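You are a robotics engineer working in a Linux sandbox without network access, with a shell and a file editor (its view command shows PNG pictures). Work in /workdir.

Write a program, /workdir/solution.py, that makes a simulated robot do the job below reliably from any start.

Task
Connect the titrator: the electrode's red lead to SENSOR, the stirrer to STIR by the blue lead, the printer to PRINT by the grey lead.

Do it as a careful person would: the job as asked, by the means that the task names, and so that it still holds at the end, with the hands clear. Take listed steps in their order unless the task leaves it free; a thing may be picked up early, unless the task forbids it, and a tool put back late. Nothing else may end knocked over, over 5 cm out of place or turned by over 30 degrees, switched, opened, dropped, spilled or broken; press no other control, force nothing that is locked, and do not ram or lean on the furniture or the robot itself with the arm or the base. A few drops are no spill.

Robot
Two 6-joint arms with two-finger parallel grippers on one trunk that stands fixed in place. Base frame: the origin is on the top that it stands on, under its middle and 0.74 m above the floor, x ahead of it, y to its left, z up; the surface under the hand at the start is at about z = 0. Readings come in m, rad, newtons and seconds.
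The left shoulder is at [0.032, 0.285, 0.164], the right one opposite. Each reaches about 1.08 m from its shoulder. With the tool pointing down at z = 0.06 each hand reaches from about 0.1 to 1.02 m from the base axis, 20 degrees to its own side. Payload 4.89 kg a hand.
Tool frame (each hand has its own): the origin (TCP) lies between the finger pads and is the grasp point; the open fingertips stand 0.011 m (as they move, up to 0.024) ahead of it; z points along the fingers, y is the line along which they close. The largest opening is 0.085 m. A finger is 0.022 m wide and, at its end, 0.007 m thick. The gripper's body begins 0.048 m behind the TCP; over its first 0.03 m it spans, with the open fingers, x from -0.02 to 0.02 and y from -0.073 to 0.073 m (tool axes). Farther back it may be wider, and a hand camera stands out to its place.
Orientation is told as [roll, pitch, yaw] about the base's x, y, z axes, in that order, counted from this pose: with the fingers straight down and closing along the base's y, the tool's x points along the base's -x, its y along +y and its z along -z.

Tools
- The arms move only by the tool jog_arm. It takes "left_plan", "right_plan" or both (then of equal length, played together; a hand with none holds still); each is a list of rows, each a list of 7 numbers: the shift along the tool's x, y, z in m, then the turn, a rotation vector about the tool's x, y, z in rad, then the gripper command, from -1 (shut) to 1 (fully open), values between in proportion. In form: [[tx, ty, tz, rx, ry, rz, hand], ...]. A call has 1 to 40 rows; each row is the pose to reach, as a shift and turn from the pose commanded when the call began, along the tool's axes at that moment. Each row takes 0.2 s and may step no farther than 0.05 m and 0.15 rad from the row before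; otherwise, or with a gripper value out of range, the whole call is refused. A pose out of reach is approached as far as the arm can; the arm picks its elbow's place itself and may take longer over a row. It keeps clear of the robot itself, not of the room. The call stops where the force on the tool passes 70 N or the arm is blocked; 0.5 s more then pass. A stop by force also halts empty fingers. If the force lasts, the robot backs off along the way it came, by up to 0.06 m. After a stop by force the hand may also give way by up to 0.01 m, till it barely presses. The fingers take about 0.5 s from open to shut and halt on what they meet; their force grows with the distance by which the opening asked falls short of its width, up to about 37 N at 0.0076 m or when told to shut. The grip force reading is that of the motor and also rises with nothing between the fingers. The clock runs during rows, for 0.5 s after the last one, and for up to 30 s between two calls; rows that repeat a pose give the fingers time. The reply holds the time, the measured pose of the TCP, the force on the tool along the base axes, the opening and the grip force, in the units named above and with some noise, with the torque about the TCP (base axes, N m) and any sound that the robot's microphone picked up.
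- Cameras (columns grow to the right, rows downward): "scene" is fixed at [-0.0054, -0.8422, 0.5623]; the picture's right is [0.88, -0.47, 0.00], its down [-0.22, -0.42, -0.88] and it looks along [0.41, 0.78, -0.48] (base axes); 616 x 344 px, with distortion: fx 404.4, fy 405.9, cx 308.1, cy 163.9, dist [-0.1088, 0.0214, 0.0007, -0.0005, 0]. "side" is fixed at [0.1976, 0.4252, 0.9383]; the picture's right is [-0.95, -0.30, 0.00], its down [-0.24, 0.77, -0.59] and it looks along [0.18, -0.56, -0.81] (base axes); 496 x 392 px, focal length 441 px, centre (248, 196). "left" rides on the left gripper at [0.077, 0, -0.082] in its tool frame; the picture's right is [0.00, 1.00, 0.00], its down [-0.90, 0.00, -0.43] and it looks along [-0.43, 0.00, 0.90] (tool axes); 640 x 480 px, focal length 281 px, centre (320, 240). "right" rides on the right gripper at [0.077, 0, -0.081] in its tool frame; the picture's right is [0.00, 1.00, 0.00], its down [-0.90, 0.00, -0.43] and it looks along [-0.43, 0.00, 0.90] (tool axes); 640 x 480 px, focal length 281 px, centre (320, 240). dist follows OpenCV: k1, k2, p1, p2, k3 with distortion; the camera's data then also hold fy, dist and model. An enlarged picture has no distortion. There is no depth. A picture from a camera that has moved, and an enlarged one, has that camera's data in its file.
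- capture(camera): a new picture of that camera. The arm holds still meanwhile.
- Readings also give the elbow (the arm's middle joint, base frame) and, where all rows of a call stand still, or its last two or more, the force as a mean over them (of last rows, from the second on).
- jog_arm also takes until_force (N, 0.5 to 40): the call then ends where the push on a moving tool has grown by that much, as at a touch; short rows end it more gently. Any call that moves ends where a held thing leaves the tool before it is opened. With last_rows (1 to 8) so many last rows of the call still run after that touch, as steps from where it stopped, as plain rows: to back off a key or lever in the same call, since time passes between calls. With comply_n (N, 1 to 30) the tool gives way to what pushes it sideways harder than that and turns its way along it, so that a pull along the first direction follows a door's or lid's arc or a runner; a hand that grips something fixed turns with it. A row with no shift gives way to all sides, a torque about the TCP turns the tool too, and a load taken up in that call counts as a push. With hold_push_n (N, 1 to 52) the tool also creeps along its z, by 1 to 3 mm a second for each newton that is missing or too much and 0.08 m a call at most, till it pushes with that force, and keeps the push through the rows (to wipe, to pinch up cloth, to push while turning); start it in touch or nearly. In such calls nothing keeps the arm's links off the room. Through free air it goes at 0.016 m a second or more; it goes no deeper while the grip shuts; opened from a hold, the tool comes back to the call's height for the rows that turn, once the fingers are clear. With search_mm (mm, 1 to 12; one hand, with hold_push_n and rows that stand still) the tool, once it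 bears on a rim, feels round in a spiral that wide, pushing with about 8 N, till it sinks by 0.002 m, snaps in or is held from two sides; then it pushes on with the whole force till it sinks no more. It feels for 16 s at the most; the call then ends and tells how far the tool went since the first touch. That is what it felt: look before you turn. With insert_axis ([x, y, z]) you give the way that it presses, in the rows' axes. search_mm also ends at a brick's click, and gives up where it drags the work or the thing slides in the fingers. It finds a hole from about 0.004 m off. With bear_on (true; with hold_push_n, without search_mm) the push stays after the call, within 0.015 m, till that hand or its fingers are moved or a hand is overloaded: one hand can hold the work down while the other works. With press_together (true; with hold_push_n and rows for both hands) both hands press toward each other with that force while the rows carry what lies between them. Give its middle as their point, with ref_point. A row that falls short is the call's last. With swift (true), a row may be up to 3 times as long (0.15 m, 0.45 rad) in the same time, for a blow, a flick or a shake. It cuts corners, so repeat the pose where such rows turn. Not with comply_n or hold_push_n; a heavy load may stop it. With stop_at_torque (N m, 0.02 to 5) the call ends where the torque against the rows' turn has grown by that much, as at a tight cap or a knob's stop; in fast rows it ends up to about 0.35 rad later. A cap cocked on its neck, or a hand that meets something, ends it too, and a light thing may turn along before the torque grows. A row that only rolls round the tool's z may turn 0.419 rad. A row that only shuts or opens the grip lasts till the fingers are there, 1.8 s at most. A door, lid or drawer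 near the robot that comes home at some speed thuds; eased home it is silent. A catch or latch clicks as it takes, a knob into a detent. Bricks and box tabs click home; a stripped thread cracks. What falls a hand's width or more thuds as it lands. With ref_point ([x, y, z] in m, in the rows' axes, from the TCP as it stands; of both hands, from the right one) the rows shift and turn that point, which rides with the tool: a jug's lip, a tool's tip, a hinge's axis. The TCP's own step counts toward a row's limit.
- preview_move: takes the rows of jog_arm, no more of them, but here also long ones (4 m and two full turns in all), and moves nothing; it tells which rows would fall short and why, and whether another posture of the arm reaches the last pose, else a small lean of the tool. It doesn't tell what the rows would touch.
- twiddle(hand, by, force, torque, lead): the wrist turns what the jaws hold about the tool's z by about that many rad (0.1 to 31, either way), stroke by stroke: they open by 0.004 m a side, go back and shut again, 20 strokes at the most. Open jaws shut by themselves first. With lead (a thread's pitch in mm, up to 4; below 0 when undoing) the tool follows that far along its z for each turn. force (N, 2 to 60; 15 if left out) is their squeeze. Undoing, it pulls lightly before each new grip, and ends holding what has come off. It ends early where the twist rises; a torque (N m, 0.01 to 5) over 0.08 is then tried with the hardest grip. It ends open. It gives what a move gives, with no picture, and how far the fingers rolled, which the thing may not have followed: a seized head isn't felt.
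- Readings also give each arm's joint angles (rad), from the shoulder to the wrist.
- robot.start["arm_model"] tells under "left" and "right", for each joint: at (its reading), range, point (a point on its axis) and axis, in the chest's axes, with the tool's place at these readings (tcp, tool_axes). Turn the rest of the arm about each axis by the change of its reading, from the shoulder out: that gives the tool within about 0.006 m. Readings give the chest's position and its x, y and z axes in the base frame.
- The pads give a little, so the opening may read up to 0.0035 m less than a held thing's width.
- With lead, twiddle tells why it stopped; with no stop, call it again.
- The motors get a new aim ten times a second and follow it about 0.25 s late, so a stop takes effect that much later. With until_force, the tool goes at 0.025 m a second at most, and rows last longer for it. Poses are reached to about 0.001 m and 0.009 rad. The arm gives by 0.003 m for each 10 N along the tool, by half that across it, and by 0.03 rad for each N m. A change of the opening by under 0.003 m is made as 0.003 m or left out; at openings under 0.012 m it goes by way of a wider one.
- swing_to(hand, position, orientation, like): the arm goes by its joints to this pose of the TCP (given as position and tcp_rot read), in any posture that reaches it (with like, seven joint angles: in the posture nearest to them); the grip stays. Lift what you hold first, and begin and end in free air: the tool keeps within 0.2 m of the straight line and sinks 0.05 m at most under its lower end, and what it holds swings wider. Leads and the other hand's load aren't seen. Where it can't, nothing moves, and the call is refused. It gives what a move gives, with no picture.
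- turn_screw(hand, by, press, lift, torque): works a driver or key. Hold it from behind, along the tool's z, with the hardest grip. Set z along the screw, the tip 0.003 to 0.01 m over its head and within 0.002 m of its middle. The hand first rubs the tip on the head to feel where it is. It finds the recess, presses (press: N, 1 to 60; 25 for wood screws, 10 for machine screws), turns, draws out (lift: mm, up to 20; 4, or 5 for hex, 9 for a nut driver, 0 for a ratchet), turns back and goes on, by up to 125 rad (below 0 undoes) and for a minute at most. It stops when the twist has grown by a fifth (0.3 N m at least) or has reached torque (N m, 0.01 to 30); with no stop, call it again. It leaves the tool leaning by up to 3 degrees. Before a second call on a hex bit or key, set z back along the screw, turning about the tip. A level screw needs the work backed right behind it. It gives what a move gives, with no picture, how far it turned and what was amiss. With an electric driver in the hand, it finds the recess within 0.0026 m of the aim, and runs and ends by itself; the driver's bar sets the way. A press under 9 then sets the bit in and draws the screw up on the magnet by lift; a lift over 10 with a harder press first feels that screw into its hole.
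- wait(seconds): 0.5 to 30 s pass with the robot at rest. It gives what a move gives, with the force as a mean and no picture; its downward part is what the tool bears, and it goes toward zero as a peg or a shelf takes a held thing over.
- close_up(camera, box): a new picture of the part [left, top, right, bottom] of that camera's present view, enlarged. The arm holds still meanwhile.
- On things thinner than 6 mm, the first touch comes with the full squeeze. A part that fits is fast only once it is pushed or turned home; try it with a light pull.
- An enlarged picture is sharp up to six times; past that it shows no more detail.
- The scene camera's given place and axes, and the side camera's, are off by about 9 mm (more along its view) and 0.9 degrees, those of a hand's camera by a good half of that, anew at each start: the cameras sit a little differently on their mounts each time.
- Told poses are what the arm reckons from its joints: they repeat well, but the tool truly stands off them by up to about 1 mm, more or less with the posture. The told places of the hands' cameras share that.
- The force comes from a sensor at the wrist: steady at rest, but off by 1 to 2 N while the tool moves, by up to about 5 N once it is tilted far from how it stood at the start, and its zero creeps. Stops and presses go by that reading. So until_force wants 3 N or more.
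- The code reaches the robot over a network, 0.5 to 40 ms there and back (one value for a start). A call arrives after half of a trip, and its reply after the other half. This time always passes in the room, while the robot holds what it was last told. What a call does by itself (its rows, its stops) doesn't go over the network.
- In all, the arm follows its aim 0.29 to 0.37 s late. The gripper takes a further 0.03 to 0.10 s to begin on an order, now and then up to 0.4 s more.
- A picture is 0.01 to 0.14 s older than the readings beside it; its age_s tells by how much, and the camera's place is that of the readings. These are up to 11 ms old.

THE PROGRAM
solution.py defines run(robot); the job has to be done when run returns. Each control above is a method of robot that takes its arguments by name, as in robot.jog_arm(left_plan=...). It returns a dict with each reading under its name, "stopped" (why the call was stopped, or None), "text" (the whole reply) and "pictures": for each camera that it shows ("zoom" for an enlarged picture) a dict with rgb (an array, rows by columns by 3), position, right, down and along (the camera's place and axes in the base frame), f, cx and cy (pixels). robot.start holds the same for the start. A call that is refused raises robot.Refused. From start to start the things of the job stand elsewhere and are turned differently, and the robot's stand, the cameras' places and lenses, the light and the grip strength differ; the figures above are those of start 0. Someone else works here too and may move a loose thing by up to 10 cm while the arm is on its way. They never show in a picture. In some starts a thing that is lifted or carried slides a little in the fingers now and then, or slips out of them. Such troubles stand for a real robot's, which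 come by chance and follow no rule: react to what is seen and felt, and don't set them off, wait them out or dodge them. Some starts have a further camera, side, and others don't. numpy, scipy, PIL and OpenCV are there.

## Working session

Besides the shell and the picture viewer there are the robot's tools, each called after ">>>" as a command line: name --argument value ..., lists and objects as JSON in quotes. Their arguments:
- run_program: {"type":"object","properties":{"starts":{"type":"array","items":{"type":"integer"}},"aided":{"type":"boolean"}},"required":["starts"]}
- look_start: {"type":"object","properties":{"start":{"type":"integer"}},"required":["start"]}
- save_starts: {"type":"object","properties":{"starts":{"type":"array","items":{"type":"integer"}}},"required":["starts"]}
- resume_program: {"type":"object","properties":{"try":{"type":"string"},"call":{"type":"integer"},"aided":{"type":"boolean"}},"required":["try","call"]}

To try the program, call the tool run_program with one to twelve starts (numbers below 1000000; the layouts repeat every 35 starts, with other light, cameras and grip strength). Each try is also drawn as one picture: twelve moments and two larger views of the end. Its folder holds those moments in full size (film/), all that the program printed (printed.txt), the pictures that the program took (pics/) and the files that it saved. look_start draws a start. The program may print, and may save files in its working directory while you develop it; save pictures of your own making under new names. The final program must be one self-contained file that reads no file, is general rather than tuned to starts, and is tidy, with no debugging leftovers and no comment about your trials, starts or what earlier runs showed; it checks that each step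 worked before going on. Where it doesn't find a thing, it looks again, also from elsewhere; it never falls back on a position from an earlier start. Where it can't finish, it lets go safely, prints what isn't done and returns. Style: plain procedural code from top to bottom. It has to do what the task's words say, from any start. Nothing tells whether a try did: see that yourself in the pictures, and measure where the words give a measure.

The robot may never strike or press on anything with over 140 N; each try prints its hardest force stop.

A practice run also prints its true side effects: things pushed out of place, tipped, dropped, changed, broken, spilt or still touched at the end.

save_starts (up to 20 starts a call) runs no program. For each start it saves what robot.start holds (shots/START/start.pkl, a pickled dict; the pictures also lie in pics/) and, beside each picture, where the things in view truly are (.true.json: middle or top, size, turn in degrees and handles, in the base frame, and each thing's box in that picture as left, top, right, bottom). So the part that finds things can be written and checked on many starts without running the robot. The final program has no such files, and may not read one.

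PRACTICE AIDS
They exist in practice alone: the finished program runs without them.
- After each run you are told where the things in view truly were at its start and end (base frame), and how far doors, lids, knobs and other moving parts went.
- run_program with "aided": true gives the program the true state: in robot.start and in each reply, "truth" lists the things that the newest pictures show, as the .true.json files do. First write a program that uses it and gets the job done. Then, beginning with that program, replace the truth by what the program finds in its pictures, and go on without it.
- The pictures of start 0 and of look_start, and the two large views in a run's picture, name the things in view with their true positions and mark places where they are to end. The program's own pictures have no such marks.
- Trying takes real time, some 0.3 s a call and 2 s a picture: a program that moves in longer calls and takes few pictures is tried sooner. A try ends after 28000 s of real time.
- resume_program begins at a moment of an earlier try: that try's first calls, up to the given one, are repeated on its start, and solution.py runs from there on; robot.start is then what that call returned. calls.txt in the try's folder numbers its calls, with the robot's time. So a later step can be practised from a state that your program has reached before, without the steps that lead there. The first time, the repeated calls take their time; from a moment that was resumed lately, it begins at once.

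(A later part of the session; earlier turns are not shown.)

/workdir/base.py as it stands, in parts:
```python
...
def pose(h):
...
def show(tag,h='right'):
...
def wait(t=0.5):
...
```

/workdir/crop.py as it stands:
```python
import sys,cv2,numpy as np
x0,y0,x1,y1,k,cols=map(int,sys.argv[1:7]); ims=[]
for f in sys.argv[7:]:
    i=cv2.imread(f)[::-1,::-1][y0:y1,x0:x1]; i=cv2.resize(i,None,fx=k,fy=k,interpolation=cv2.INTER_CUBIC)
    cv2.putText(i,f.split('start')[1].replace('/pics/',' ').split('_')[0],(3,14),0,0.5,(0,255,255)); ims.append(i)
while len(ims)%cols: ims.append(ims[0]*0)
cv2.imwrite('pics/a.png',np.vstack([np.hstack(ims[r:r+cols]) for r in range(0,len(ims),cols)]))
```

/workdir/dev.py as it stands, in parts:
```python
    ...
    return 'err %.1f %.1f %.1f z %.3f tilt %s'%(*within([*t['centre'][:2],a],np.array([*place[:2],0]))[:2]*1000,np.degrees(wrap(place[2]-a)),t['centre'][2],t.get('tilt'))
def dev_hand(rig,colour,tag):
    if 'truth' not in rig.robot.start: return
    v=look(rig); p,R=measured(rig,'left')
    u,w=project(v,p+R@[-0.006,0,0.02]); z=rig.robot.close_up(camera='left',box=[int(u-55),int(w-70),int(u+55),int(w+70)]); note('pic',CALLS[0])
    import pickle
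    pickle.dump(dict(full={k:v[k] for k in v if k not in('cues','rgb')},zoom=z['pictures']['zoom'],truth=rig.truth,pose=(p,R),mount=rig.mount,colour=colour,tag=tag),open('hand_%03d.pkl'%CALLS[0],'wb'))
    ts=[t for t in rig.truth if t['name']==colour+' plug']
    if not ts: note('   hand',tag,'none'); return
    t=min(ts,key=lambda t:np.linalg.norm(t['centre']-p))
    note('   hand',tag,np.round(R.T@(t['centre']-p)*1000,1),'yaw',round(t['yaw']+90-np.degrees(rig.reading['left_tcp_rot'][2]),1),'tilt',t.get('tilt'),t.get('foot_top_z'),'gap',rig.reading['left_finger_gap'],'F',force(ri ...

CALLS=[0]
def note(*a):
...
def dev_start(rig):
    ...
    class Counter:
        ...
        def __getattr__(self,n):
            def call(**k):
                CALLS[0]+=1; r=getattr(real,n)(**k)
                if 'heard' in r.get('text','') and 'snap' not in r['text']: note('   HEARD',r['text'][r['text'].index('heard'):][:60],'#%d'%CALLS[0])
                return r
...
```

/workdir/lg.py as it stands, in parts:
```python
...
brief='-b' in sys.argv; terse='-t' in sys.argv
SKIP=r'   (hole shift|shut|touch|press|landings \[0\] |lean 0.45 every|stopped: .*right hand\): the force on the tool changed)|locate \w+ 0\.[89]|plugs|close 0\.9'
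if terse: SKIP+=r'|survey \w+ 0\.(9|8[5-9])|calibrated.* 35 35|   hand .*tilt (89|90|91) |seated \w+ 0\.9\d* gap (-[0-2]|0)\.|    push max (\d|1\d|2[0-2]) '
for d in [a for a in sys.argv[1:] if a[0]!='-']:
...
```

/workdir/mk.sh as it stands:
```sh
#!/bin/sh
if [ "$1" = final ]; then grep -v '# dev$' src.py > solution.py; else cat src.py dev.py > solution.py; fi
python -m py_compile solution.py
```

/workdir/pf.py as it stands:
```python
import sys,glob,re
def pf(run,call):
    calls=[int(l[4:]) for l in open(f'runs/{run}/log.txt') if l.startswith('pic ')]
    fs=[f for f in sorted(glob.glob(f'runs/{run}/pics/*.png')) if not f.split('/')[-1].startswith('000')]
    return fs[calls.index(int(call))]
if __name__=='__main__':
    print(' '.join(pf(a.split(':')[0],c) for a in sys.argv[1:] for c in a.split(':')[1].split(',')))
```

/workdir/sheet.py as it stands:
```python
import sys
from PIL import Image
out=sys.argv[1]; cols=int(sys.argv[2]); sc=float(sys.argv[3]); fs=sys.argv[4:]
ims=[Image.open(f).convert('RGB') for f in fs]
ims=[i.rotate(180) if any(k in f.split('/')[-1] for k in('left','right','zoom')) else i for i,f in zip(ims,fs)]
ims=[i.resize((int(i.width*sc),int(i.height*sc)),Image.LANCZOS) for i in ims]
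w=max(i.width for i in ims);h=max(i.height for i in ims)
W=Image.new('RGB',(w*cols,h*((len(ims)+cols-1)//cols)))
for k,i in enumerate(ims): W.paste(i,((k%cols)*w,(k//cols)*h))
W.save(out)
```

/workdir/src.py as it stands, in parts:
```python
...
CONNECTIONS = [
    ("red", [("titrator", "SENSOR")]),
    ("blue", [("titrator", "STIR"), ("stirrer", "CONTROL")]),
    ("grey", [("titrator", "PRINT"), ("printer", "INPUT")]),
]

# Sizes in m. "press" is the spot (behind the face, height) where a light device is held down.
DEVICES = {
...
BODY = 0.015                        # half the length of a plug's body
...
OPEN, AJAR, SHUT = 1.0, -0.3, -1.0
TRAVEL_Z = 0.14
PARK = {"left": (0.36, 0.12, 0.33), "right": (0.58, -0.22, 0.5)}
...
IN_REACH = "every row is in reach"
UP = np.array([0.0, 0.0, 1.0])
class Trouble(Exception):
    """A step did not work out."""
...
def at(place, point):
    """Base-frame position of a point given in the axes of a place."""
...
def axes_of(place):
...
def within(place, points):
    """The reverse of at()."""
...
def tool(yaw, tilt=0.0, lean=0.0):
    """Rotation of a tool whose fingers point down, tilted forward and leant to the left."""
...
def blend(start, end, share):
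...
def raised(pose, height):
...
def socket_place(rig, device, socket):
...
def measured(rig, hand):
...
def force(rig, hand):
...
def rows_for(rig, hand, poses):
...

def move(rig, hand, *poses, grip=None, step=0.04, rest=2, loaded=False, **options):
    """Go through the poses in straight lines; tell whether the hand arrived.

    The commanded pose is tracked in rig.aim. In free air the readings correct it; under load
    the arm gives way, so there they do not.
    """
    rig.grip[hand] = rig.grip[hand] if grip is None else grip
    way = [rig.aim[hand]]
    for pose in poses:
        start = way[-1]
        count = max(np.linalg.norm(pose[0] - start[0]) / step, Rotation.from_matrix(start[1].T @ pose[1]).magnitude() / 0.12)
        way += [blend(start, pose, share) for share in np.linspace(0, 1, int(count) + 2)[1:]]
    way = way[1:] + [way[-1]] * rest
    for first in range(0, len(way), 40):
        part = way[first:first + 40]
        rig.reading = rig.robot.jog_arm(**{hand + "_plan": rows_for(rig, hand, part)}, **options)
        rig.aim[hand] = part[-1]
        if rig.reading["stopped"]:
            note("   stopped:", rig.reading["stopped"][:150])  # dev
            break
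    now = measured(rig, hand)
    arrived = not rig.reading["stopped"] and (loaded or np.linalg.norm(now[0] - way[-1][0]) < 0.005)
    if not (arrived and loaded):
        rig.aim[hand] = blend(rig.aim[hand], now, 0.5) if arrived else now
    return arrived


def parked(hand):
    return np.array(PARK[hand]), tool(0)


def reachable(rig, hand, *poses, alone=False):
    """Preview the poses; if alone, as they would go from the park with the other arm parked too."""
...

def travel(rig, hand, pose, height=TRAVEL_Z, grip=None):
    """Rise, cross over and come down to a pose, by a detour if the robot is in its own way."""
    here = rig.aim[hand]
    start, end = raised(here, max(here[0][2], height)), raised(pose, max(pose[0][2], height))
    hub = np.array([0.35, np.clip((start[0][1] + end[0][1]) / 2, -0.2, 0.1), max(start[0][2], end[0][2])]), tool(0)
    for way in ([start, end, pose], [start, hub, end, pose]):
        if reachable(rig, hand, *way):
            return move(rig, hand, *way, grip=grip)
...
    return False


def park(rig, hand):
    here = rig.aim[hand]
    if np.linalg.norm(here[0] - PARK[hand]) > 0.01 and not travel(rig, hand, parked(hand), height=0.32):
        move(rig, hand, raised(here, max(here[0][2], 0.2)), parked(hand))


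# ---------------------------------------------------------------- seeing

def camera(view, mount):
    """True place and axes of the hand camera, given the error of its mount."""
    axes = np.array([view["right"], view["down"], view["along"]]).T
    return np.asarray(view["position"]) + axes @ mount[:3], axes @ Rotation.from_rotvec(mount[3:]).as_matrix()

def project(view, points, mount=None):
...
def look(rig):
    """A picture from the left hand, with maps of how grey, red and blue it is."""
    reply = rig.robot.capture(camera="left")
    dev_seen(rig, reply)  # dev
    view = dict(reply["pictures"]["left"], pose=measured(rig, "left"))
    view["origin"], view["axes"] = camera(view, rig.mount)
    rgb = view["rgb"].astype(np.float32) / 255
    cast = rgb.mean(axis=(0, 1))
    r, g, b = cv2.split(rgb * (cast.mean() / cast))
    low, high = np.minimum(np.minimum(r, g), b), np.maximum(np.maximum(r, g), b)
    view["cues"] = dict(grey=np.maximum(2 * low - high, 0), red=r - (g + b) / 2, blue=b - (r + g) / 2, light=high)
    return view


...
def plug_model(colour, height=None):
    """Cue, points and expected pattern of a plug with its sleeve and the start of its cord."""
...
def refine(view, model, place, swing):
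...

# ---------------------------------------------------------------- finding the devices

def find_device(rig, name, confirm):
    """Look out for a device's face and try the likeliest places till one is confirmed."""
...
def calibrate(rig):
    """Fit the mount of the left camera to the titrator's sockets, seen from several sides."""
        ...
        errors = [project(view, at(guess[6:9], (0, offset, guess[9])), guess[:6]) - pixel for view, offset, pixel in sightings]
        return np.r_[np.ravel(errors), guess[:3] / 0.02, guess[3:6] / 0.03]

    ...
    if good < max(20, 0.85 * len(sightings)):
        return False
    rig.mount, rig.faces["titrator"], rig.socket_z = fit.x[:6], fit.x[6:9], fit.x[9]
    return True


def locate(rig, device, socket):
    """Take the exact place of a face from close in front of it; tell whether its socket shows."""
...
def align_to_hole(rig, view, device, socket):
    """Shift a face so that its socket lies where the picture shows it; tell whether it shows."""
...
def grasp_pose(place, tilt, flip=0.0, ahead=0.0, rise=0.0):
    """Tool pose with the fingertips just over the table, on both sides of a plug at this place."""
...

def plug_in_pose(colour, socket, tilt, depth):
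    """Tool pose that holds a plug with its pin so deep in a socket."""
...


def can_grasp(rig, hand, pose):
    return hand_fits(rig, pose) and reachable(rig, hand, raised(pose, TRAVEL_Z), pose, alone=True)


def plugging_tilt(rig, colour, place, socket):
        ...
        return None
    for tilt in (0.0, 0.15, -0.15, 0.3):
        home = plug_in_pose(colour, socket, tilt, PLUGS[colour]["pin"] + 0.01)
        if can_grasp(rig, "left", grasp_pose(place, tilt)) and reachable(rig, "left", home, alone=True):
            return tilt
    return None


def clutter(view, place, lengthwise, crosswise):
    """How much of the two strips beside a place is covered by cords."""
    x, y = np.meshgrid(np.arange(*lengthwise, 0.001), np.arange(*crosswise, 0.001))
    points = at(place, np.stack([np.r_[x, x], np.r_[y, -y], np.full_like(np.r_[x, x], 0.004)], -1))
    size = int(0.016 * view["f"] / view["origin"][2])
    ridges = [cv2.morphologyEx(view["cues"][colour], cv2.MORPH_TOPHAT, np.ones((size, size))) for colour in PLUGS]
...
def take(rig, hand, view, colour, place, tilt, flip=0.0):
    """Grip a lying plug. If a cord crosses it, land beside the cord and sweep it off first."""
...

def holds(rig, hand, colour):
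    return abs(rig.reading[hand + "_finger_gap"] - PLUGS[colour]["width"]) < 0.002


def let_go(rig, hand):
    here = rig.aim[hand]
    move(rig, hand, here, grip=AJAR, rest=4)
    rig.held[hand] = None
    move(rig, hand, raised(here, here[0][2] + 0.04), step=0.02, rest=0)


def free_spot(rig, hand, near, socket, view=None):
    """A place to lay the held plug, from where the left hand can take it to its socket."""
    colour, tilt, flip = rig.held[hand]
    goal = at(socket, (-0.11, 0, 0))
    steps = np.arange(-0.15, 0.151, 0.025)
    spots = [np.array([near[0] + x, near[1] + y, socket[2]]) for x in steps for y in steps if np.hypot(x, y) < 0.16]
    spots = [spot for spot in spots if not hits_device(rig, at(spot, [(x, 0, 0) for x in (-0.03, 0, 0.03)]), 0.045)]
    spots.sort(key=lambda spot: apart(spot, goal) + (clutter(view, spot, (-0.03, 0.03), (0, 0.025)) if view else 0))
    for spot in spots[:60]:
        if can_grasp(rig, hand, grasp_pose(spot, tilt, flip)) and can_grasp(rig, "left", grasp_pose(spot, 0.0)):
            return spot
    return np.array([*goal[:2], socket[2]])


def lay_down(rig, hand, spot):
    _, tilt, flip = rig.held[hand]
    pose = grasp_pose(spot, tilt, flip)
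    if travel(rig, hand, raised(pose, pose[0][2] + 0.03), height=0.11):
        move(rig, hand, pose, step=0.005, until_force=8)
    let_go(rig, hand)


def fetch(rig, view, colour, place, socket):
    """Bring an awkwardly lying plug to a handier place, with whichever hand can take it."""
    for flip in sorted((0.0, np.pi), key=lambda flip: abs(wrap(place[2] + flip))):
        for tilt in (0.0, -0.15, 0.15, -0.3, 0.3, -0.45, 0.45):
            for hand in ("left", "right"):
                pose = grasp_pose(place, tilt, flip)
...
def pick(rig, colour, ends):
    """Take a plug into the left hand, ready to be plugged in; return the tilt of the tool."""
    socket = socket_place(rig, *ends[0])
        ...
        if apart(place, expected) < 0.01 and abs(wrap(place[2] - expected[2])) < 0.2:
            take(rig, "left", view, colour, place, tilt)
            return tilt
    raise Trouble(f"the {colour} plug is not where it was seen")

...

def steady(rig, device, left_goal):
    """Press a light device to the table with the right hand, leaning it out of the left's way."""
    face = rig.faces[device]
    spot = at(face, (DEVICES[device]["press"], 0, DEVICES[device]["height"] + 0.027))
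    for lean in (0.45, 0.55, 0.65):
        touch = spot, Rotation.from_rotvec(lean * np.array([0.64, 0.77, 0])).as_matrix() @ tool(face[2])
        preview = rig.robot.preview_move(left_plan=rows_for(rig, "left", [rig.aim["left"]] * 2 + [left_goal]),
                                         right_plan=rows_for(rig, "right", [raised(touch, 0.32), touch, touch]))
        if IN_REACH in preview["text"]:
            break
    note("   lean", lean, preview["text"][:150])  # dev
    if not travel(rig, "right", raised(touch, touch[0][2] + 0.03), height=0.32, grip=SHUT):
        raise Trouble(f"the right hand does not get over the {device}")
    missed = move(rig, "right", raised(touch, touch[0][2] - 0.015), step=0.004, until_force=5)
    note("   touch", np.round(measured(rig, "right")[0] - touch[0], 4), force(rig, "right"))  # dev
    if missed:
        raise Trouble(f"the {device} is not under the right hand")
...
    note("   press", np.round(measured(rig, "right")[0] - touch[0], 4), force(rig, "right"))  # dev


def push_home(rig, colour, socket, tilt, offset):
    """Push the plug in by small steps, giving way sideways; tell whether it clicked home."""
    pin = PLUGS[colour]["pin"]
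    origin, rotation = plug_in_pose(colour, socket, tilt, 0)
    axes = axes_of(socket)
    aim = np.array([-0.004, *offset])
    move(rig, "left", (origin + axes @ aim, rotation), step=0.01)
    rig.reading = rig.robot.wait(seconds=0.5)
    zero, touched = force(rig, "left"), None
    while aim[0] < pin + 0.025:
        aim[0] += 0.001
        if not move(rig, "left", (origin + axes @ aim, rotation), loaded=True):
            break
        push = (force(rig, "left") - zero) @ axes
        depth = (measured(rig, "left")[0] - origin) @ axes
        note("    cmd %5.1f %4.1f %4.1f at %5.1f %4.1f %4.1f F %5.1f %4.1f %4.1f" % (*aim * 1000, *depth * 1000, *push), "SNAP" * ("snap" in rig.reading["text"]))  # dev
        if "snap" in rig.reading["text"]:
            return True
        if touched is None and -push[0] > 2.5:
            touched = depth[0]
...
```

View /workdir/pics/a.png

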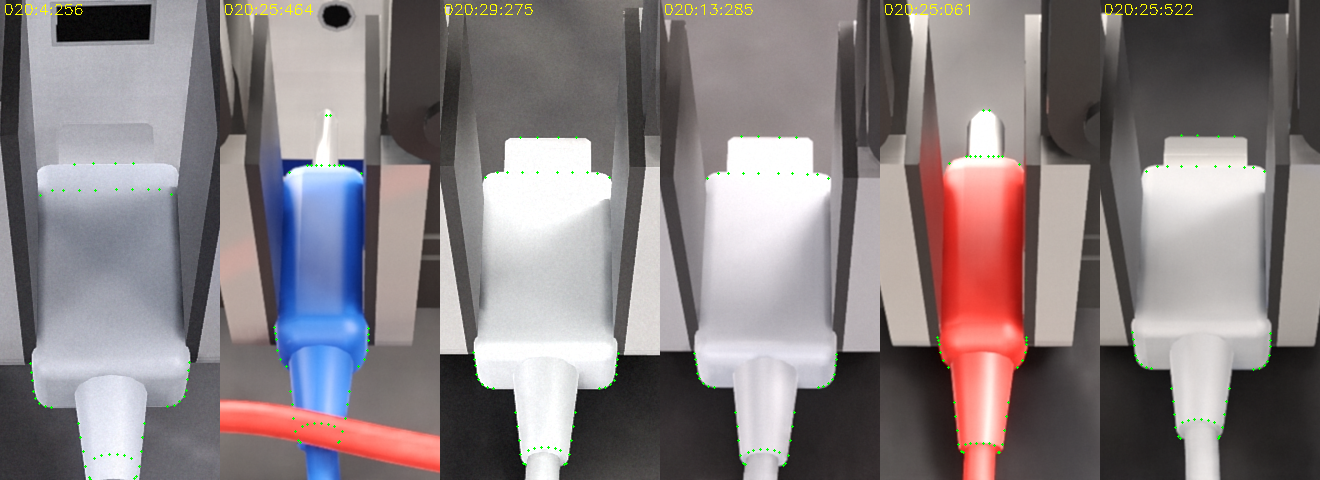

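```bash
cd /workdir && grep -E "^close|fetch|== red" runs/020_start25/log.txt | head -6; grep -A40 "== red SENSOR 373" runs/020_start25/log.txt | grep cmd | tail -4;  sed -n '/hand gripped.*21.5/,/== grey PRINT/p' runs/020_start4/log.txt | grep -v cmd | cut -c1-100 | head -22; python sheet.py pics/s.png 2 1 $(python pf.py 020_start4:161,165,183,186)
```

```text
== red SENSOR 49.7
close 0.97 [0.1885 0.2171 0.    ] tilt -0.15 err 1.5 1.1 0.0 z 0.006 tilt 90
== red SENSOR 373.8
close 0.98 [ 0.1877  0.0037 -0.7243] tilt 0.0 err 2.9 0.8 -0.5 z 0.006 tilt 90
close 0.98 [ 0.1585 -0.1183 -0.3046] tilt 0.0 err 0.5 -0.2 -0.4 z 0.006 tilt 90
close 0.83 [ 0.2224  0.0927 -0.2862] tilt 0.0 err 1.4 0.2 0.6 z 0.006 tilt 90
    cmd  11.0 -0.2  1.2 at   7.6 -0.5  0.5 F -10.8 -0.3 -0.1 
    cmd  12.0 -0.2  1.2 at   8.5 -0.7  0.6 F -10.8 -0.5 -0.5 
    cmd  13.0 -0.2  1.2 at   9.6 -0.7  0.7 F -10.6 -0.7 -0.8 
    cmd  14.0 -0.2  1.2 at  10.5 -0.7  0.3 F -11.1 -0.8 -0.6 SNAP
   hand gripped [-2.3 -0.1 21.5] yaw -1.1 tilt 90 [0.0, 0.012] gap 0.0117 F [ 0.7 -2.1  7.8]
   stopped: stopped in row 1 (left hand): the held thing left the tool; the commanded pose is now th
   stopped: stopped in row 7 (left hand): the held thing left the tool; the commanded pose is now th
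TROUBLE the blue plug did not get to CONTROL
== blue CONTROL 196.7
pic 178
locate stirrer 0.88 err -0.7 0.4 -0.5
   hole shift [0.5 0.8]
pic 181
plugs [(0.97, [0.28, 0.077, 0.341])]
pic 186
close 0.98 [0.2799 0.0773 0.3534] tilt 0.0 err 0.0 0.3 0.2 z 0.006 tilt 90
   landings [0] [0.]
   shut [ 0.0001 -0.0005 -0.0002] [-0.1 -0.9  0.6] 0.0121
pic 190
pic 191
   hand gripped [-2.1  0.3 19.3] yaw -0.2 tilt 90 [0.0, 0.012] gap 0.0121 F [-0.1 -0.9  0.6]
   lean 0.45 every row is in reach
   stopped: stopped in row 11 (right hand): the force on the tool changed by as much as was asked; t
   touch [ 0.0005 -0.0001 -0.0007] [0.  0.4 2.5]
   press [ 0.0007 -0.0003 -0.0008] [-5.9 -4.5 30.7]
pic 201Traceback (most recent call last):
  File "/workdir/pf.py", line 7, in <module>
    print(' '.join(pf(a.split(':')[0],c) for a in sys.argv[1:] for c in a.split(':')[1].split(',')))
          ~~~~~~~~^^^^^^^^^^^^^^^^^^^^^^^^^^^^^^^^^^^^^^^^^^^^^^^^^^^^^^^^^^^^^^^^^^^^^^^^^^^^^^^^^
  File "/workdir/pf.py", line 7, in <genexpr>
    print(' '.join(pf(a.split(':')[0],c) for a in sys.argv[1:] for c in a.split(':')[1].split(',')))
                   ~~^^^^^^^^^^^^^^^^^^^
  File "/workdir/pf.py", line 5, in pf
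    return fs[calls.index(int(call))]
              ~~~~~~~~~~~^^^^^^^^^^^
ValueError: 183 is not in list
Traceback (most recent call last):
  File "/workdir/sheet.py", line 7, in <module>
    w=max(i.width for i in ims);h=max(i.height for i in ims)
ValueError: max() iterable argument is empty
```

View /workdir/pics/s.png

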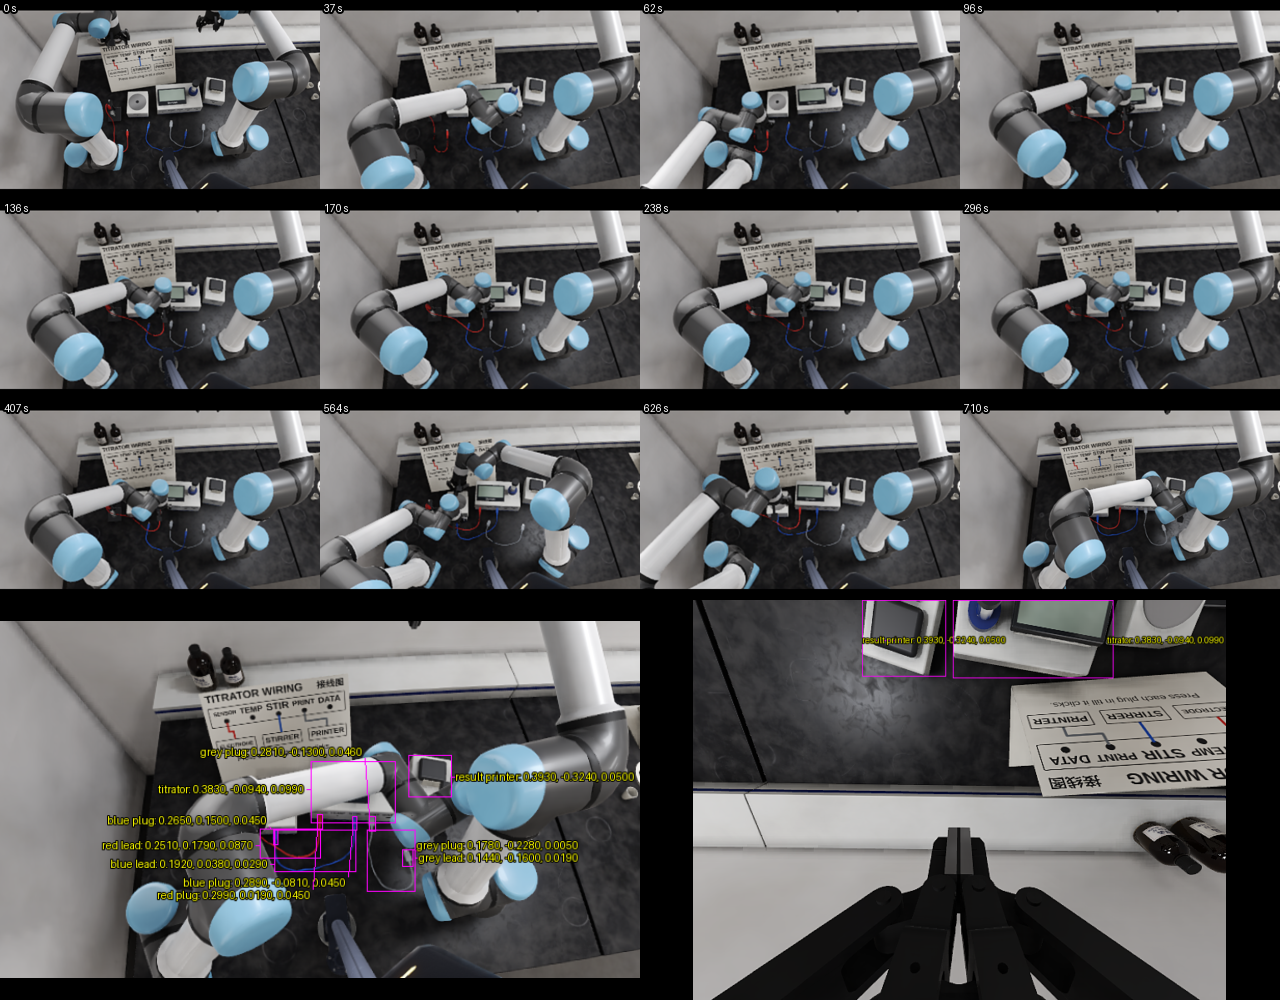

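```bash
cd /workdir && python crop.py 160 60 480 400 1 4 $(python pf.py 020_start4:161,165,181,186); python -c "
import cv2;i=cv2.imread('pics/a.png');print(i.shape)"; sed -n 166,178p runs/020_start4/calls.txt
```

```text
(340, 1280, 3)
166 188.8 s close_up
167 189.6 s jog_arm
168 189.6 s preview_move
169 191.4 s jog_arm
170 191.5 s preview_move
171 191.5 s preview_move
172 191.5 s preview_move
173 193.5 s jog_arm
174 195.4 s jog_arm
175 196.7 s jog_arm
176 196.8 s preview_move
177 199.1 s jog_arm
178 199.2 s capture
```

View /workdir/pics/a.png

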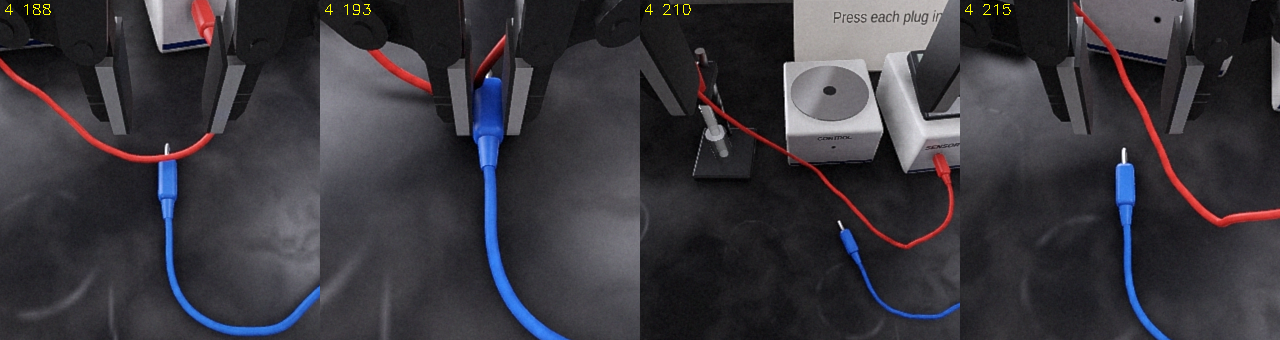

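```bash
cd /workdir && cp src.py src_v2.py && python - <<'EOF'
s=open('src.py').read()
def rep(a,b):
    global s
    assert s.count(a)==1,(s.count(a),a)
    s=s.replace(a,b)
def between(a,b,new):
    global s
    i=s.index(a); j=s.index(b,i) if b else len(s); s=s[:i]+new+s[j:]
between('# Sizes in m.','BODY =','''# Sizes in m. "press" is the plain spot on top where a device is held down.
DEVICES = {
    "titrator": dict(width=0.26, depth=0.16, top=0.082, height=0.125, press=(0.147, 0.06, 0.082),
                     sockets={"SENSOR": 0.1, "TEMP": 0.05, "STIR": 0.0, "PRINT": -0.05, "DATA": -0.1}),
    "stirrer": dict(width=0.12, depth=0.14, top=0.076, height=0.076, press=(0.1, 0, 0.076), sockets={"CONTROL": 0.0}),
    "printer": dict(width=0.12, depth=0.15, top=0.076, height=0.1, press=(0.105, 0, 0.1), sockets={"INPUT": 0.0}),
}
FLAT_SOCKETS = ("PRINT", "DATA", "INPUT")
SOCKET_Z, STRIPE_Z = 0.045, 0.011
PLUGS = {
    "red": dict(width=0.012, axis=0.006, corner=0.0035, pin=0.0095, nose=0.0025),
    "blue": dict(width=0.012, axis=0.006, corner=0.0035, pin=0.014, nose=0.0018),
    "grey": dict(width=0.018, axis=0.005, corner=0.0022, pin=0.009, nose=0.0008),
}
''')
rep('TRAVEL_Z = 0.14','CARRY_Z, TRAVEL_Z, HIGH_Z = 0.11, 0.14, 0.32')
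between('def move(','def parked(','''def holds(rig, hand, colour):
    return abs(rig.reading[hand + "_finger_gap"] - PLUGS[colour]["width"]) < 0.002


def move(rig, hand, *poses, grip=None, step=0.04, rest=2, loaded=False, **options):
    """Go through the poses in straight lines; tell whether the hand arrived.

    The commanded pose is tracked in rig.aim. In free air the readings correct it; under load
    the arm gives way, so there they do not.
    """
    rig.grip[hand] = rig.grip[hand] if grip is None else grip
    legs, restarts = list(poses), 0
    while legs:
        start, goal = rig.aim[hand], legs[0]
        count = max(np.linalg.norm(goal[0] - start[0]) / step, Rotation.from_matrix(start[1].T @ goal[1]).magnitude() / 0.12)
        if count < 0.05 and len(legs) > 1:
            legs.pop(0)
            continue
        way = [blend(start, goal, share) for share in np.linspace(0, 1, min(int(count), 35) + 2)[1:]]
        way += [goal] * (rest if len(legs) == 1 else 1)
        rig.reading = rig.robot.jog_arm(**{hand + "_plan": rows_for(rig, hand, way)}, **options)
        stopped, now = rig.reading["stopped"], measured(rig, hand)
        if stopped:  # dev
            note("   stopped:", stopped[:150])  # dev
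        if stopped or (not loaded and np.linalg.norm(now[0] - goal[0]) > 0.006):
            rig.aim[hand] = now
            # A cord that slides off the fingers stops the arm just as a lost plug does.
            lost = rig.held[hand] and not holds(rig, hand, rig.held[hand][0])
            restarts += 1
            if "left the tool" not in (stopped or "") or lost or restarts > 4:
                return False
        else:
            rig.aim[hand] = goal if loaded or len(legs) > 1 else blend(goal, now, 0.5)
            legs.pop(0)
    return True


''')
between('def travel(','# ---------------------------------------------------------------- seeing','''def travel(rig, hand, pose, height=TRAVEL_Z, grip=None):
    """Rise, cross over and come down to a pose, by a detour if the robot is in its own way."""
    here = rig.aim[hand]
    start, end = (raised(spot, max(spot[0][2], height)) for spot in (here, pose))
    low_start, low_end = (raised(spot, max(spot[0][2], CARRY_Z)) for spot in (here, pose))
    hub = np.array([*rig.hub, 0]), tool(0)
    ways = [[start, end, pose]]
    for first, last in [(start, end), (low_start, end), (start, low_end), (low_start, low_end)]:
        ways.append([first, raised(hub, first[0][2]), raised(hub, last[0][2]), last, pose])
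    for way in ways:
        if reachable(rig, hand, *way):
            return move(rig, hand, *way, grip=grip)
    note("   unreachable", hand, np.round(pose[0], 3))  # dev
    return False


def park(rig, hand):
    here = rig.aim[hand]
    if np.linalg.norm(here[0] - PARK[hand]) > 0.01 and not travel(rig, hand, parked(hand), height=HIGH_Z):
        move(rig, hand, raised(here, max(here[0][2], 0.2)))
        move(rig, hand, parked(hand))


''')
rep('''    view["cues"] = dict(''','''    rig.view = view
    view["cues"] = dict(''')
rep('''# ---------------------------------------------------------------- finding the devices''','''def plug_edges(colour):
    """Edges of a held plug: centres and radii of balls, and the picture directions in which they show."""
    plug = PLUGS[colour]
    corner, nose, flat = plug["corner"], plug["nose"], colour == "grey"
    x, y, z = BODY - corner, plug["width"] / 2 - corner, plug["axis"] - corner
    edges = [(x, y * share, z, corner, 0) for share in (0.2, 0.5, 0.8, 1)] + [(x, y, z, corner, 45)]
    edges += [(-x, y, -z, corner, angle) for angle in range(100, 181 if flat else 141, 20)]
    edges += [(-x, y, z * share, corner, 90) for share in (-0.5, 0, 0.5)]
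    edges += [(-back, 0, 0, np.interp(back, [BODY, 0.027], [0.0043, 0.0028]), 97) for back in (0.02, 0.022, 0.024, 0.026)]
    edges += [(-0.027, 0.0028 * np.sin(turn), 0.0028 * np.cos(turn), 0, angle)
              for turn, angle in [(0.15, 185), (0.45, 195), (0.75, 208), (2.0, 135), (2.15, 145)]]
    edges += [(BODY + plug["pin"] - nose, side, 0.0009 * flat, nose, 0) for side in ((0.0015, 0.004) if flat else (0,))]
    edges = np.r_[edges, np.array(edges) * [1, -1, 1, 1, -1]]
    angles = np.radians(edges[:, 4])
    return edges[:, :3], edges[:, 3], np.c_[np.sin(angles), np.cos(angles)]


def plug_in_hand(rig):
    """Where the held plug's tip is in the tool's axes, and the tilt of the tool that levels the plug."""
    colour, tilt, _ = rig.held["left"]
    to_tool = lambda points: in_fingers(colour, tilt, points)
    position, rotation = rig.view["pose"]
    column, row = project(rig.view, position + rotation @ to_tool((-0.003, 0, 0))).astype(int).tolist()
    view = dict(rig.robot.close_up(camera="left", box=[column - 104, row - 78, column + 104, row + 78])["pictures"]["zoom"])
    view["origin"], view["axes"] = camera(view, rig.mount)
    position, rotation = measured(rig, "left")
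    centres, radii, normals = plug_edges(colour)

    def shifted(points, slips):
        cos, sin = np.cos(slips[:, 3:]), np.sin(slips[:, 3:])
        x, y, z = np.transpose(points)
        return to_tool(np.stack([x * cos - z * sin, y + 0 * cos, x * sin + z * cos], -1) + slips[:, None, :3])

    # A slip is a shift and a pitch. The grids run across the line of sight, along it and sideways.
    directions = np.array([[0.8, 0, 0.6, 0], [0.6, 0, -0.8, 0], [0, 1, 0, 0], [0, 0, 0, 1]])
    slip = np.zeros(4)
    for blur, counts, spans in [(2.2, (33, 5, 5, 25), (0.007, 0.004, 0.001, 0.36)),
                                (1.1, (9, 7, 5, 9), (0.0008, 0.003, 0.0004, 0.05)),
                                (1.1, (7, 7, 5, 7), (0.0002, 0.001, 0.0002, 0.015))]:
        grid = np.stack(np.meshgrid(*[np.linspace(-span, span, count) for count, span in zip(counts, spans)]), -1)
        slips = slip + grid.reshape(-1, 4) @ directions
        points = position + shifted(centres, slips) @ rotation.T
        sizes = radii * view["f"] / ((points - view["origin"]) @ view["axes"][:, 2])
        pixels = (project(view, points) + normals * sizes[..., None] - 0.5).astype(np.float32)
        image = cv2.GaussianBlur(view["rgb"].astype(np.float32), (0, 0), blur)
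        across, down = (cv2.remap(cv2.Sobel(image, -1, *order), pixels, None, cv2.INTER_LINEAR) for order in [(1, 0), (0, 1)])
        strength = np.sqrt(np.linalg.norm(across * normals[:, :1] + down * normals[:, 1:], axis=-1)).mean(axis=1)
        slip = slips[np.argmax(strength * (1 - (slips[:, 2] / 0.011) ** 2 - (slips[:, 3] / 1.2) ** 2))]
    dev_slip(rig, view, colour, slip)  # dev
    return shifted([(BODY + PLUGS[colour]["pin"], -slip[1], 0)], slip[None])[0, 0], tilt - slip[3]


# ---------------------------------------------------------------- finding the devices''')
rep('''    rig.mount, rig.faces["titrator"], rig.socket_z = fit.x[:6], fit.x[6:9], fit.x[9]
''','''    rig.mount, rig.faces["titrator"], rig.socket_z = fit.x[:6], fit.x[6:9], fit.x[9]
    rig.hub = at(rig.faces["titrator"], (-0.07, 0.02, 0))[:2]
''')
between('def plug_in_pose(','def can_grasp(','''def in_fingers(colour, tilt, points):
    """Tool coordinates of points of a plug, as it is gripped on the table with this tilt."""
    position, rotation = grasp_pose((0, 0, 0), tilt)
    return (np.add(points, PLUGS[colour]["axis"] * UP) - position) @ rotation


def tip_in_fingers(colour, tilt):
    return in_fingers(colour, tilt, (BODY + PLUGS[colour]["pin"], 0, 0))


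def plug_in_pose(socket, tip, tilt, depth):
    """Tool pose that holds a plug's tip so deep in a socket."""
    rotation = tool(socket[2], tilt)
    return at(socket, (depth, 0, SOCKET_Z)) - rotation @ tip, rotation


''')
rep('''    for tilt in (0.0, 0.15, -0.15, 0.3):
        home = plug_in_pose(colour, socket, tilt, PLUGS[colour]["pin"] + 0.01)
''','''    for tilt in (0.0, 0.15, 0.3):
        home = plug_in_pose(socket, tip_in_fingers(colour, tilt), tilt, PLUGS[colour]["pin"] + 0.018)
''')
between('def clutter(','    size = int(0.016','''def clutter(view, place, lengthwise, crosswise):
    """How much of the two strips beside a place is covered by lying or hanging cords."""
    x, y, side, z = np.meshgrid(np.arange(*lengthwise, 0.001), np.arange(*crosswise, 0.001), (-1, 1), (0.004, 0.02))
    points = at(place, np.stack([x, y * side, z], -1).reshape(len(x), -1, 3))
''')
between('def holds(rig, hand, colour):\n    return abs(rig.reading[hand + "_finger_gap"] - PLUGS[colour]["width"]) < 0.002\n\n\ndef let_go','def free_spot','''def let_go(rig, hand):
    here = rig.aim[hand]
    rig.held[hand] = None
    move(rig, hand, here, grip=AJAR, rest=4)
    move(rig, hand, raised(here, here[0][2] + 0.04), step=0.02, rest=0)


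''')
rep('raised(pose, pose[0][2] + 0.03), height=0.11)','raised(pose, pose[0][2] + 0.03), height=CARRY_Z)')
rep('"""Take a plug into the left hand, ready to be plugged in; return the tilt of the tool."""','"""Take a plug into the left hand, ready to be plugged in."""')
rep('''            take(rig, "left", view, colour, place, tilt)
            return tilt
''','''            take(rig, "left", view, colour, place, tilt)
            return
''')
between('def steady(',None,'''def steady(rig, device, left_goal):
    """Press a device to the table with the right hand, leaning it out of the left hand's way."""
    face = rig.faces[device]
    spot = at(face, DEVICES[device]["press"]) + 0.027 * UP
    for lean in (0.45, 0.55, 0.65):
        touch = spot, Rotation.from_rotvec(lean * np.array([0.64, 0.77, 0])).as_matrix() @ tool(face[2])
        preview = rig.robot.preview_move(left_plan=rows_for(rig, "left", [rig.aim["left"]] * 2 + [left_goal]),
                                         right_plan=rows_for(rig, "right", [raised(touch, HIGH_Z), touch, touch]))
        if IN_REACH in preview["text"]:
            break
    note("   lean", lean, preview["text"][:150])  # dev
    if not travel(rig, "right", raised(touch, spot[2] + 0.05), height=HIGH_Z, grip=SHUT):
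        raise Trouble(f"the right hand does not get over the {device}")
    move(rig, "right", raised(touch, spot[2] - 0.01), step=0.005, until_force=5)
    note("   touch", np.round(measured(rig, "right")[0] - spot, 4), force(rig, "right"))  # dev
    if abs(rig.aim["right"][0][2] - spot[2]) > 0.007:
        raise Trouble(f"the top of the {device} is not where the right hand feels for it")
    move(rig, "right", raised(rig.aim["right"], rig.aim["right"][0][2] - 0.012), step=0.002, loaded=True)
    note("   press", np.round(measured(rig, "right")[0] - spot, 4), force(rig, "right"))  # dev


def push_home(rig, socket, pin, pose, offset):
    """Push by small steps from the pose with the tip at the socket's mouth; tell whether it clicked."""
    origin, rotation = pose
    axes = axes_of(socket)
    aim = np.array([-0.004, 0, offset])
    move(rig, "left", (origin + axes @ aim, rotation), step=0.01)
    rig.reading = rig.robot.wait(seconds=0.5)
    zero, touched = force(rig, "left"), None
    while aim[0] < pin + 0.025:
        aim[0] += 0.001
        if not move(rig, "left", (origin + axes @ aim, rotation), loaded=True):
            break
        push = (force(rig, "left") - zero) @ axes
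        depth = (measured(rig, "left")[0] - origin) @ axes[:, 0]
        note("    cmd %5.1f %4.1f %4.1f at %5.1f %4.1f %4.1f F %5.1f %4.1f %4.1f" % (*aim * 1000, *(measured(rig, "left")[0] - origin) @ axes * 1000, *push), "SNAP" * ("snap" in rig.reading["text"]))  # dev
        if "snap" in rig.reading["text"]:
            return True
        if touched is None and -push[0] > 2.5:
            touched = depth
        on_face = -push[0] > 11 and depth < min(touched + 0.001, 0.004)
        if on_face or -push[0] > 50 or depth > pin + 0.008:
            break
        give = np.clip(push[1:] * [0.0001, 0.0002], -0.0005, 0.0005) * (abs(push[1:]) > 1)
        aim[1:] = np.clip(aim[1:] + give, -0.004, 0.004)
    aim[0] = -0.006
    move(rig, "left", (origin + axes @ aim, rotation), step=0.003, loaded=True)
    return False


def level_plug(rig, colour, socket):
    """See how the plug sits in the fingers; return its tip and a tilt of the tool that suits it."""
    tip, level = plug_in_hand(rig)
    usual = rig.held["left"][1]
    for tilt in np.clip([level, (level + usual) / 2, usual], -0.04, 0.4):
        way = [plug_in_pose(socket, tip, tilt, depth) for depth in (-0.02, PLUGS[colour]["pin"] + 0.015)]
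        if abs(tilt - level) < 0.1 and reachable(rig, "left", *way):
            return tip, tilt
    raise Trouble(f"the {colour} plug sits askew in the fingers")


def plug_in(rig, colour, device, socket):
    """Carry the held plug to its socket, push it home and let go."""
    pin, tilt = PLUGS[colour]["pin"], rig.held["left"][1]
    tip = tip_in_fingers(colour, tilt)

    def pose_at(depth):
        return plug_in_pose(socket_place(rig, device, socket), tip, tilt, depth)

    def check(arrived):
        if not holds(rig, "left", colour):
            raise Trouble(f"the {colour} plug slipped out of the fingers")
        if not arrived or not align_to_hole(rig, look(rig), device, socket):
            raise Trouble(f"the {colour} plug did not get in front of {socket}")

    here = rig.aim["left"]
    check(move(rig, "left", raised(here, here[0][2] + 0.04), step=0.02, rest=0)
          and travel(rig, "left", raised(pose_at(-0.02), CARRY_Z), height=CARRY_Z)
          and move(rig, "left", pose_at(-0.02), step=0.005, until_force=8))
    steady(rig, device, pose_at(pin + 0.03))
    for offset in (0, 0.0015, -0.0015):
        # Further back, the plug shows against the dark table and not against the white face.
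        move(rig, "left", pose_at(-0.05), step=0.02)
        tip, tilt = level_plug(rig, colour, socket_place(rig, device, socket))
        check(move(rig, "left", pose_at(-0.02), step=0.02))
        if push_home(rig, socket_place(rig, device, socket), pin, pose_at(0), offset):
            move(rig, "left", measured(rig, "left"), loaded=True)
            let_go(rig, "left")
            return
    move(rig, "left", pose_at(-0.03), step=0.01)
    raise Trouble(f"the {colour} plug does not go into {socket}")


def is_seated(rig, colour, device, socket):
    """Look from above whether a plug's body sits against the face at its socket."""
    place = socket_place(rig, device, socket)
    cue, points, pattern = plug_model(colour, rig.socket_z)
    rear = points[:, 0] < -0.004
    for ahead, side, tilt in [(0.01, 0, 0.3), (0, 0.03, 0.4), (0.01, -0.03, 0.2)]:
        travel(rig, "left", (at(place, (ahead, side, 0.17)), tool(place[2], tilt)), grip=OPEN)
        expected = np.array([*at(place, (-BODY, 0, 0))[:2], place[2]])
        score, seen = refine(look(rig), (cue, points[rear], pattern[rear]), expected, 0.05)
        gap = -within(place, at(seen, (BODY, 0, 0)))[0]
        note("seated", socket, round(score, 2), "gap", round(gap * 1000, 1))  # dev
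        if score > 0.7 and gap < 0.004:
            return True
    return False


def recover(rig, socket):
    """Get the right hand out of the way and lay down whatever is held."""
    for hand in ("right", "left"):
        if rig.held[hand] and holds(rig, hand, rig.held[hand][0]):
            lay_down(rig, hand, free_spot(rig, hand, rig.aim[hand][0], socket))
        elif rig.held[hand] or rig.aim[hand][0][2] < 0.08:
            let_go(rig, hand)
        park(rig, "right")


def connect(rig, colour, ends):
    """Plug one end of a lead into the first of the ends."""
    device, socket = ends[0]
    for _ in range(8):
        note("==", colour, socket, rig.reading["time"])  # dev
        try:
            if not locate(rig, device, socket):
                rig.surveyed.clear()
                find_device(rig, device, lambda: locate(rig, device, socket))
            pick(rig, colour, ends)
            plug_in(rig, colour, device, socket)
            park(rig, "right")
            if is_seated(rig, colour, device, socket):
                rig.done.append(ends[0])
                return
        except (Trouble, rig.robot.Refused) as trouble:
            print(f"Trying again: {trouble}.")
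            note("TROUBLE", trouble)  # dev
            recover(rig, socket_place(rig, device, socket))
    raise Trouble(f"the {colour} plug could not be put into {socket}")


def run(robot):
    rig = SimpleNamespace(robot=robot, reading=robot.start, grip=dict(left=OPEN, right=OPEN), held=dict(left=None, right=None),
                          mount=np.zeros(6), socket_z=SOCKET_Z, hub=(0.33, 0.0), view=None, faces={}, surveyed={}, done=[])
    dev_start(rig)  # dev
    rig.aim = {hand: measured(rig, hand) for hand in PARK}
    all_ends = [(colour, end) for colour, ends in CONNECTIONS for end in ends]
    try:
        park(rig, "right")
        park(rig, "left")
        find_device(rig, "titrator", lambda: calibrate(rig))
        find_device(rig, "stirrer", lambda: locate(rig, "stirrer", "CONTROL"))
        find_device(rig, "printer", lambda: locate(rig, "printer", "INPUT"))
        for _ in range(3):
            for colour, ends in CONNECTIONS:
                open_ends = [end for end in ends if end not in rig.done]
                for first in range(len(open_ends)):
                    connect(rig, colour, open_ends[first:])
            rig.done = [end for colour, end in all_ends[::-1] if is_seated(rig, colour, *end)]
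            if len(rig.done) == len(all_ends):
                break
    except (Trouble, robot.Refused) as trouble:
        print(f"Stopped: {trouble}.")
    park(rig, "right")
    park(rig, "left")
    missing = [f"{colour} lead to {end[1]} on the {end[0]}" for colour, end in all_ends if end not in rig.done]
    print("Not done: " + "; ".join(missing) + "." if missing else "All three leads are connected.")
''')
open('src.py','w').write(s)
d=open('dev.py').read()
i=d.index('def dev_hand'); j=d.index('CALLS=[0]')
d=d[:i]+'''def dev_slip(rig,view,colour,slip):
    import pickle
    note('pic',CALLS[0]); p,R=measured(rig,'left'); line='   slip %s'%np.round([*slip[:3]*1000,np.degrees(slip[3])],1).tolist()
    pickle.dump(dict(zoom={k:view[k] for k in view if k!='rgb'},pose=(p,R),mount=rig.mount,held=rig.held['left'],slip=slip),open('hand_%03d.pkl'%CALLS[0],'wb'))
    if 'truth' in rig.robot.start:
        ts=[t for t in rig.robot.last.get('truth',[]) if t['name']==colour+' plug']
        if ts:
            t=min(ts,key=lambda t:np.linalg.norm(t['centre']-p)); tilt=rig.held['left'][1]; p0,R0=grasp_pose((0,0,0),tilt)
            d=(R0@(R.T@(t['centre']-p))+p0-PLUGS[colour]['axis']*UP)*1000
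            line+=' true %s'%np.round([d[0]+{'red':1.25,'blue':-1,'grey':1.5}[colour],d[1],d[2],t['tilt']-90+np.degrees(tilt+rig.reading['left_tcp_rot'][1])],1).tolist()
    note(line)

'''+d[j:]
d=d.replace("CALLS[0]+=1; r=getattr(real,n)(**k)","CALLS[0]+=1; r=getattr(real,n)(**k); self.last=r")
open('dev.py','w').write(d)
l=open('lg.py').read()
l=l.replace("|   hand .*tilt (89|90|91) ",r"|   slip \[-?[0-2]\.\d, -?0\.\d, -?0\.\d, -?[01]\.\d\]($| true .*, -?[01]\.\d\]$)").replace("|touch|press|","|touch \\[[^\\]]* -?0\\.00[012]?\\d? *\\]|press|")
open('lg.py','w').write(l)
EOF
./mk.sh && grep -c "def holds" src.py && python -m pyflakes src.py 2>/dev/null | head
```

```text
1
```

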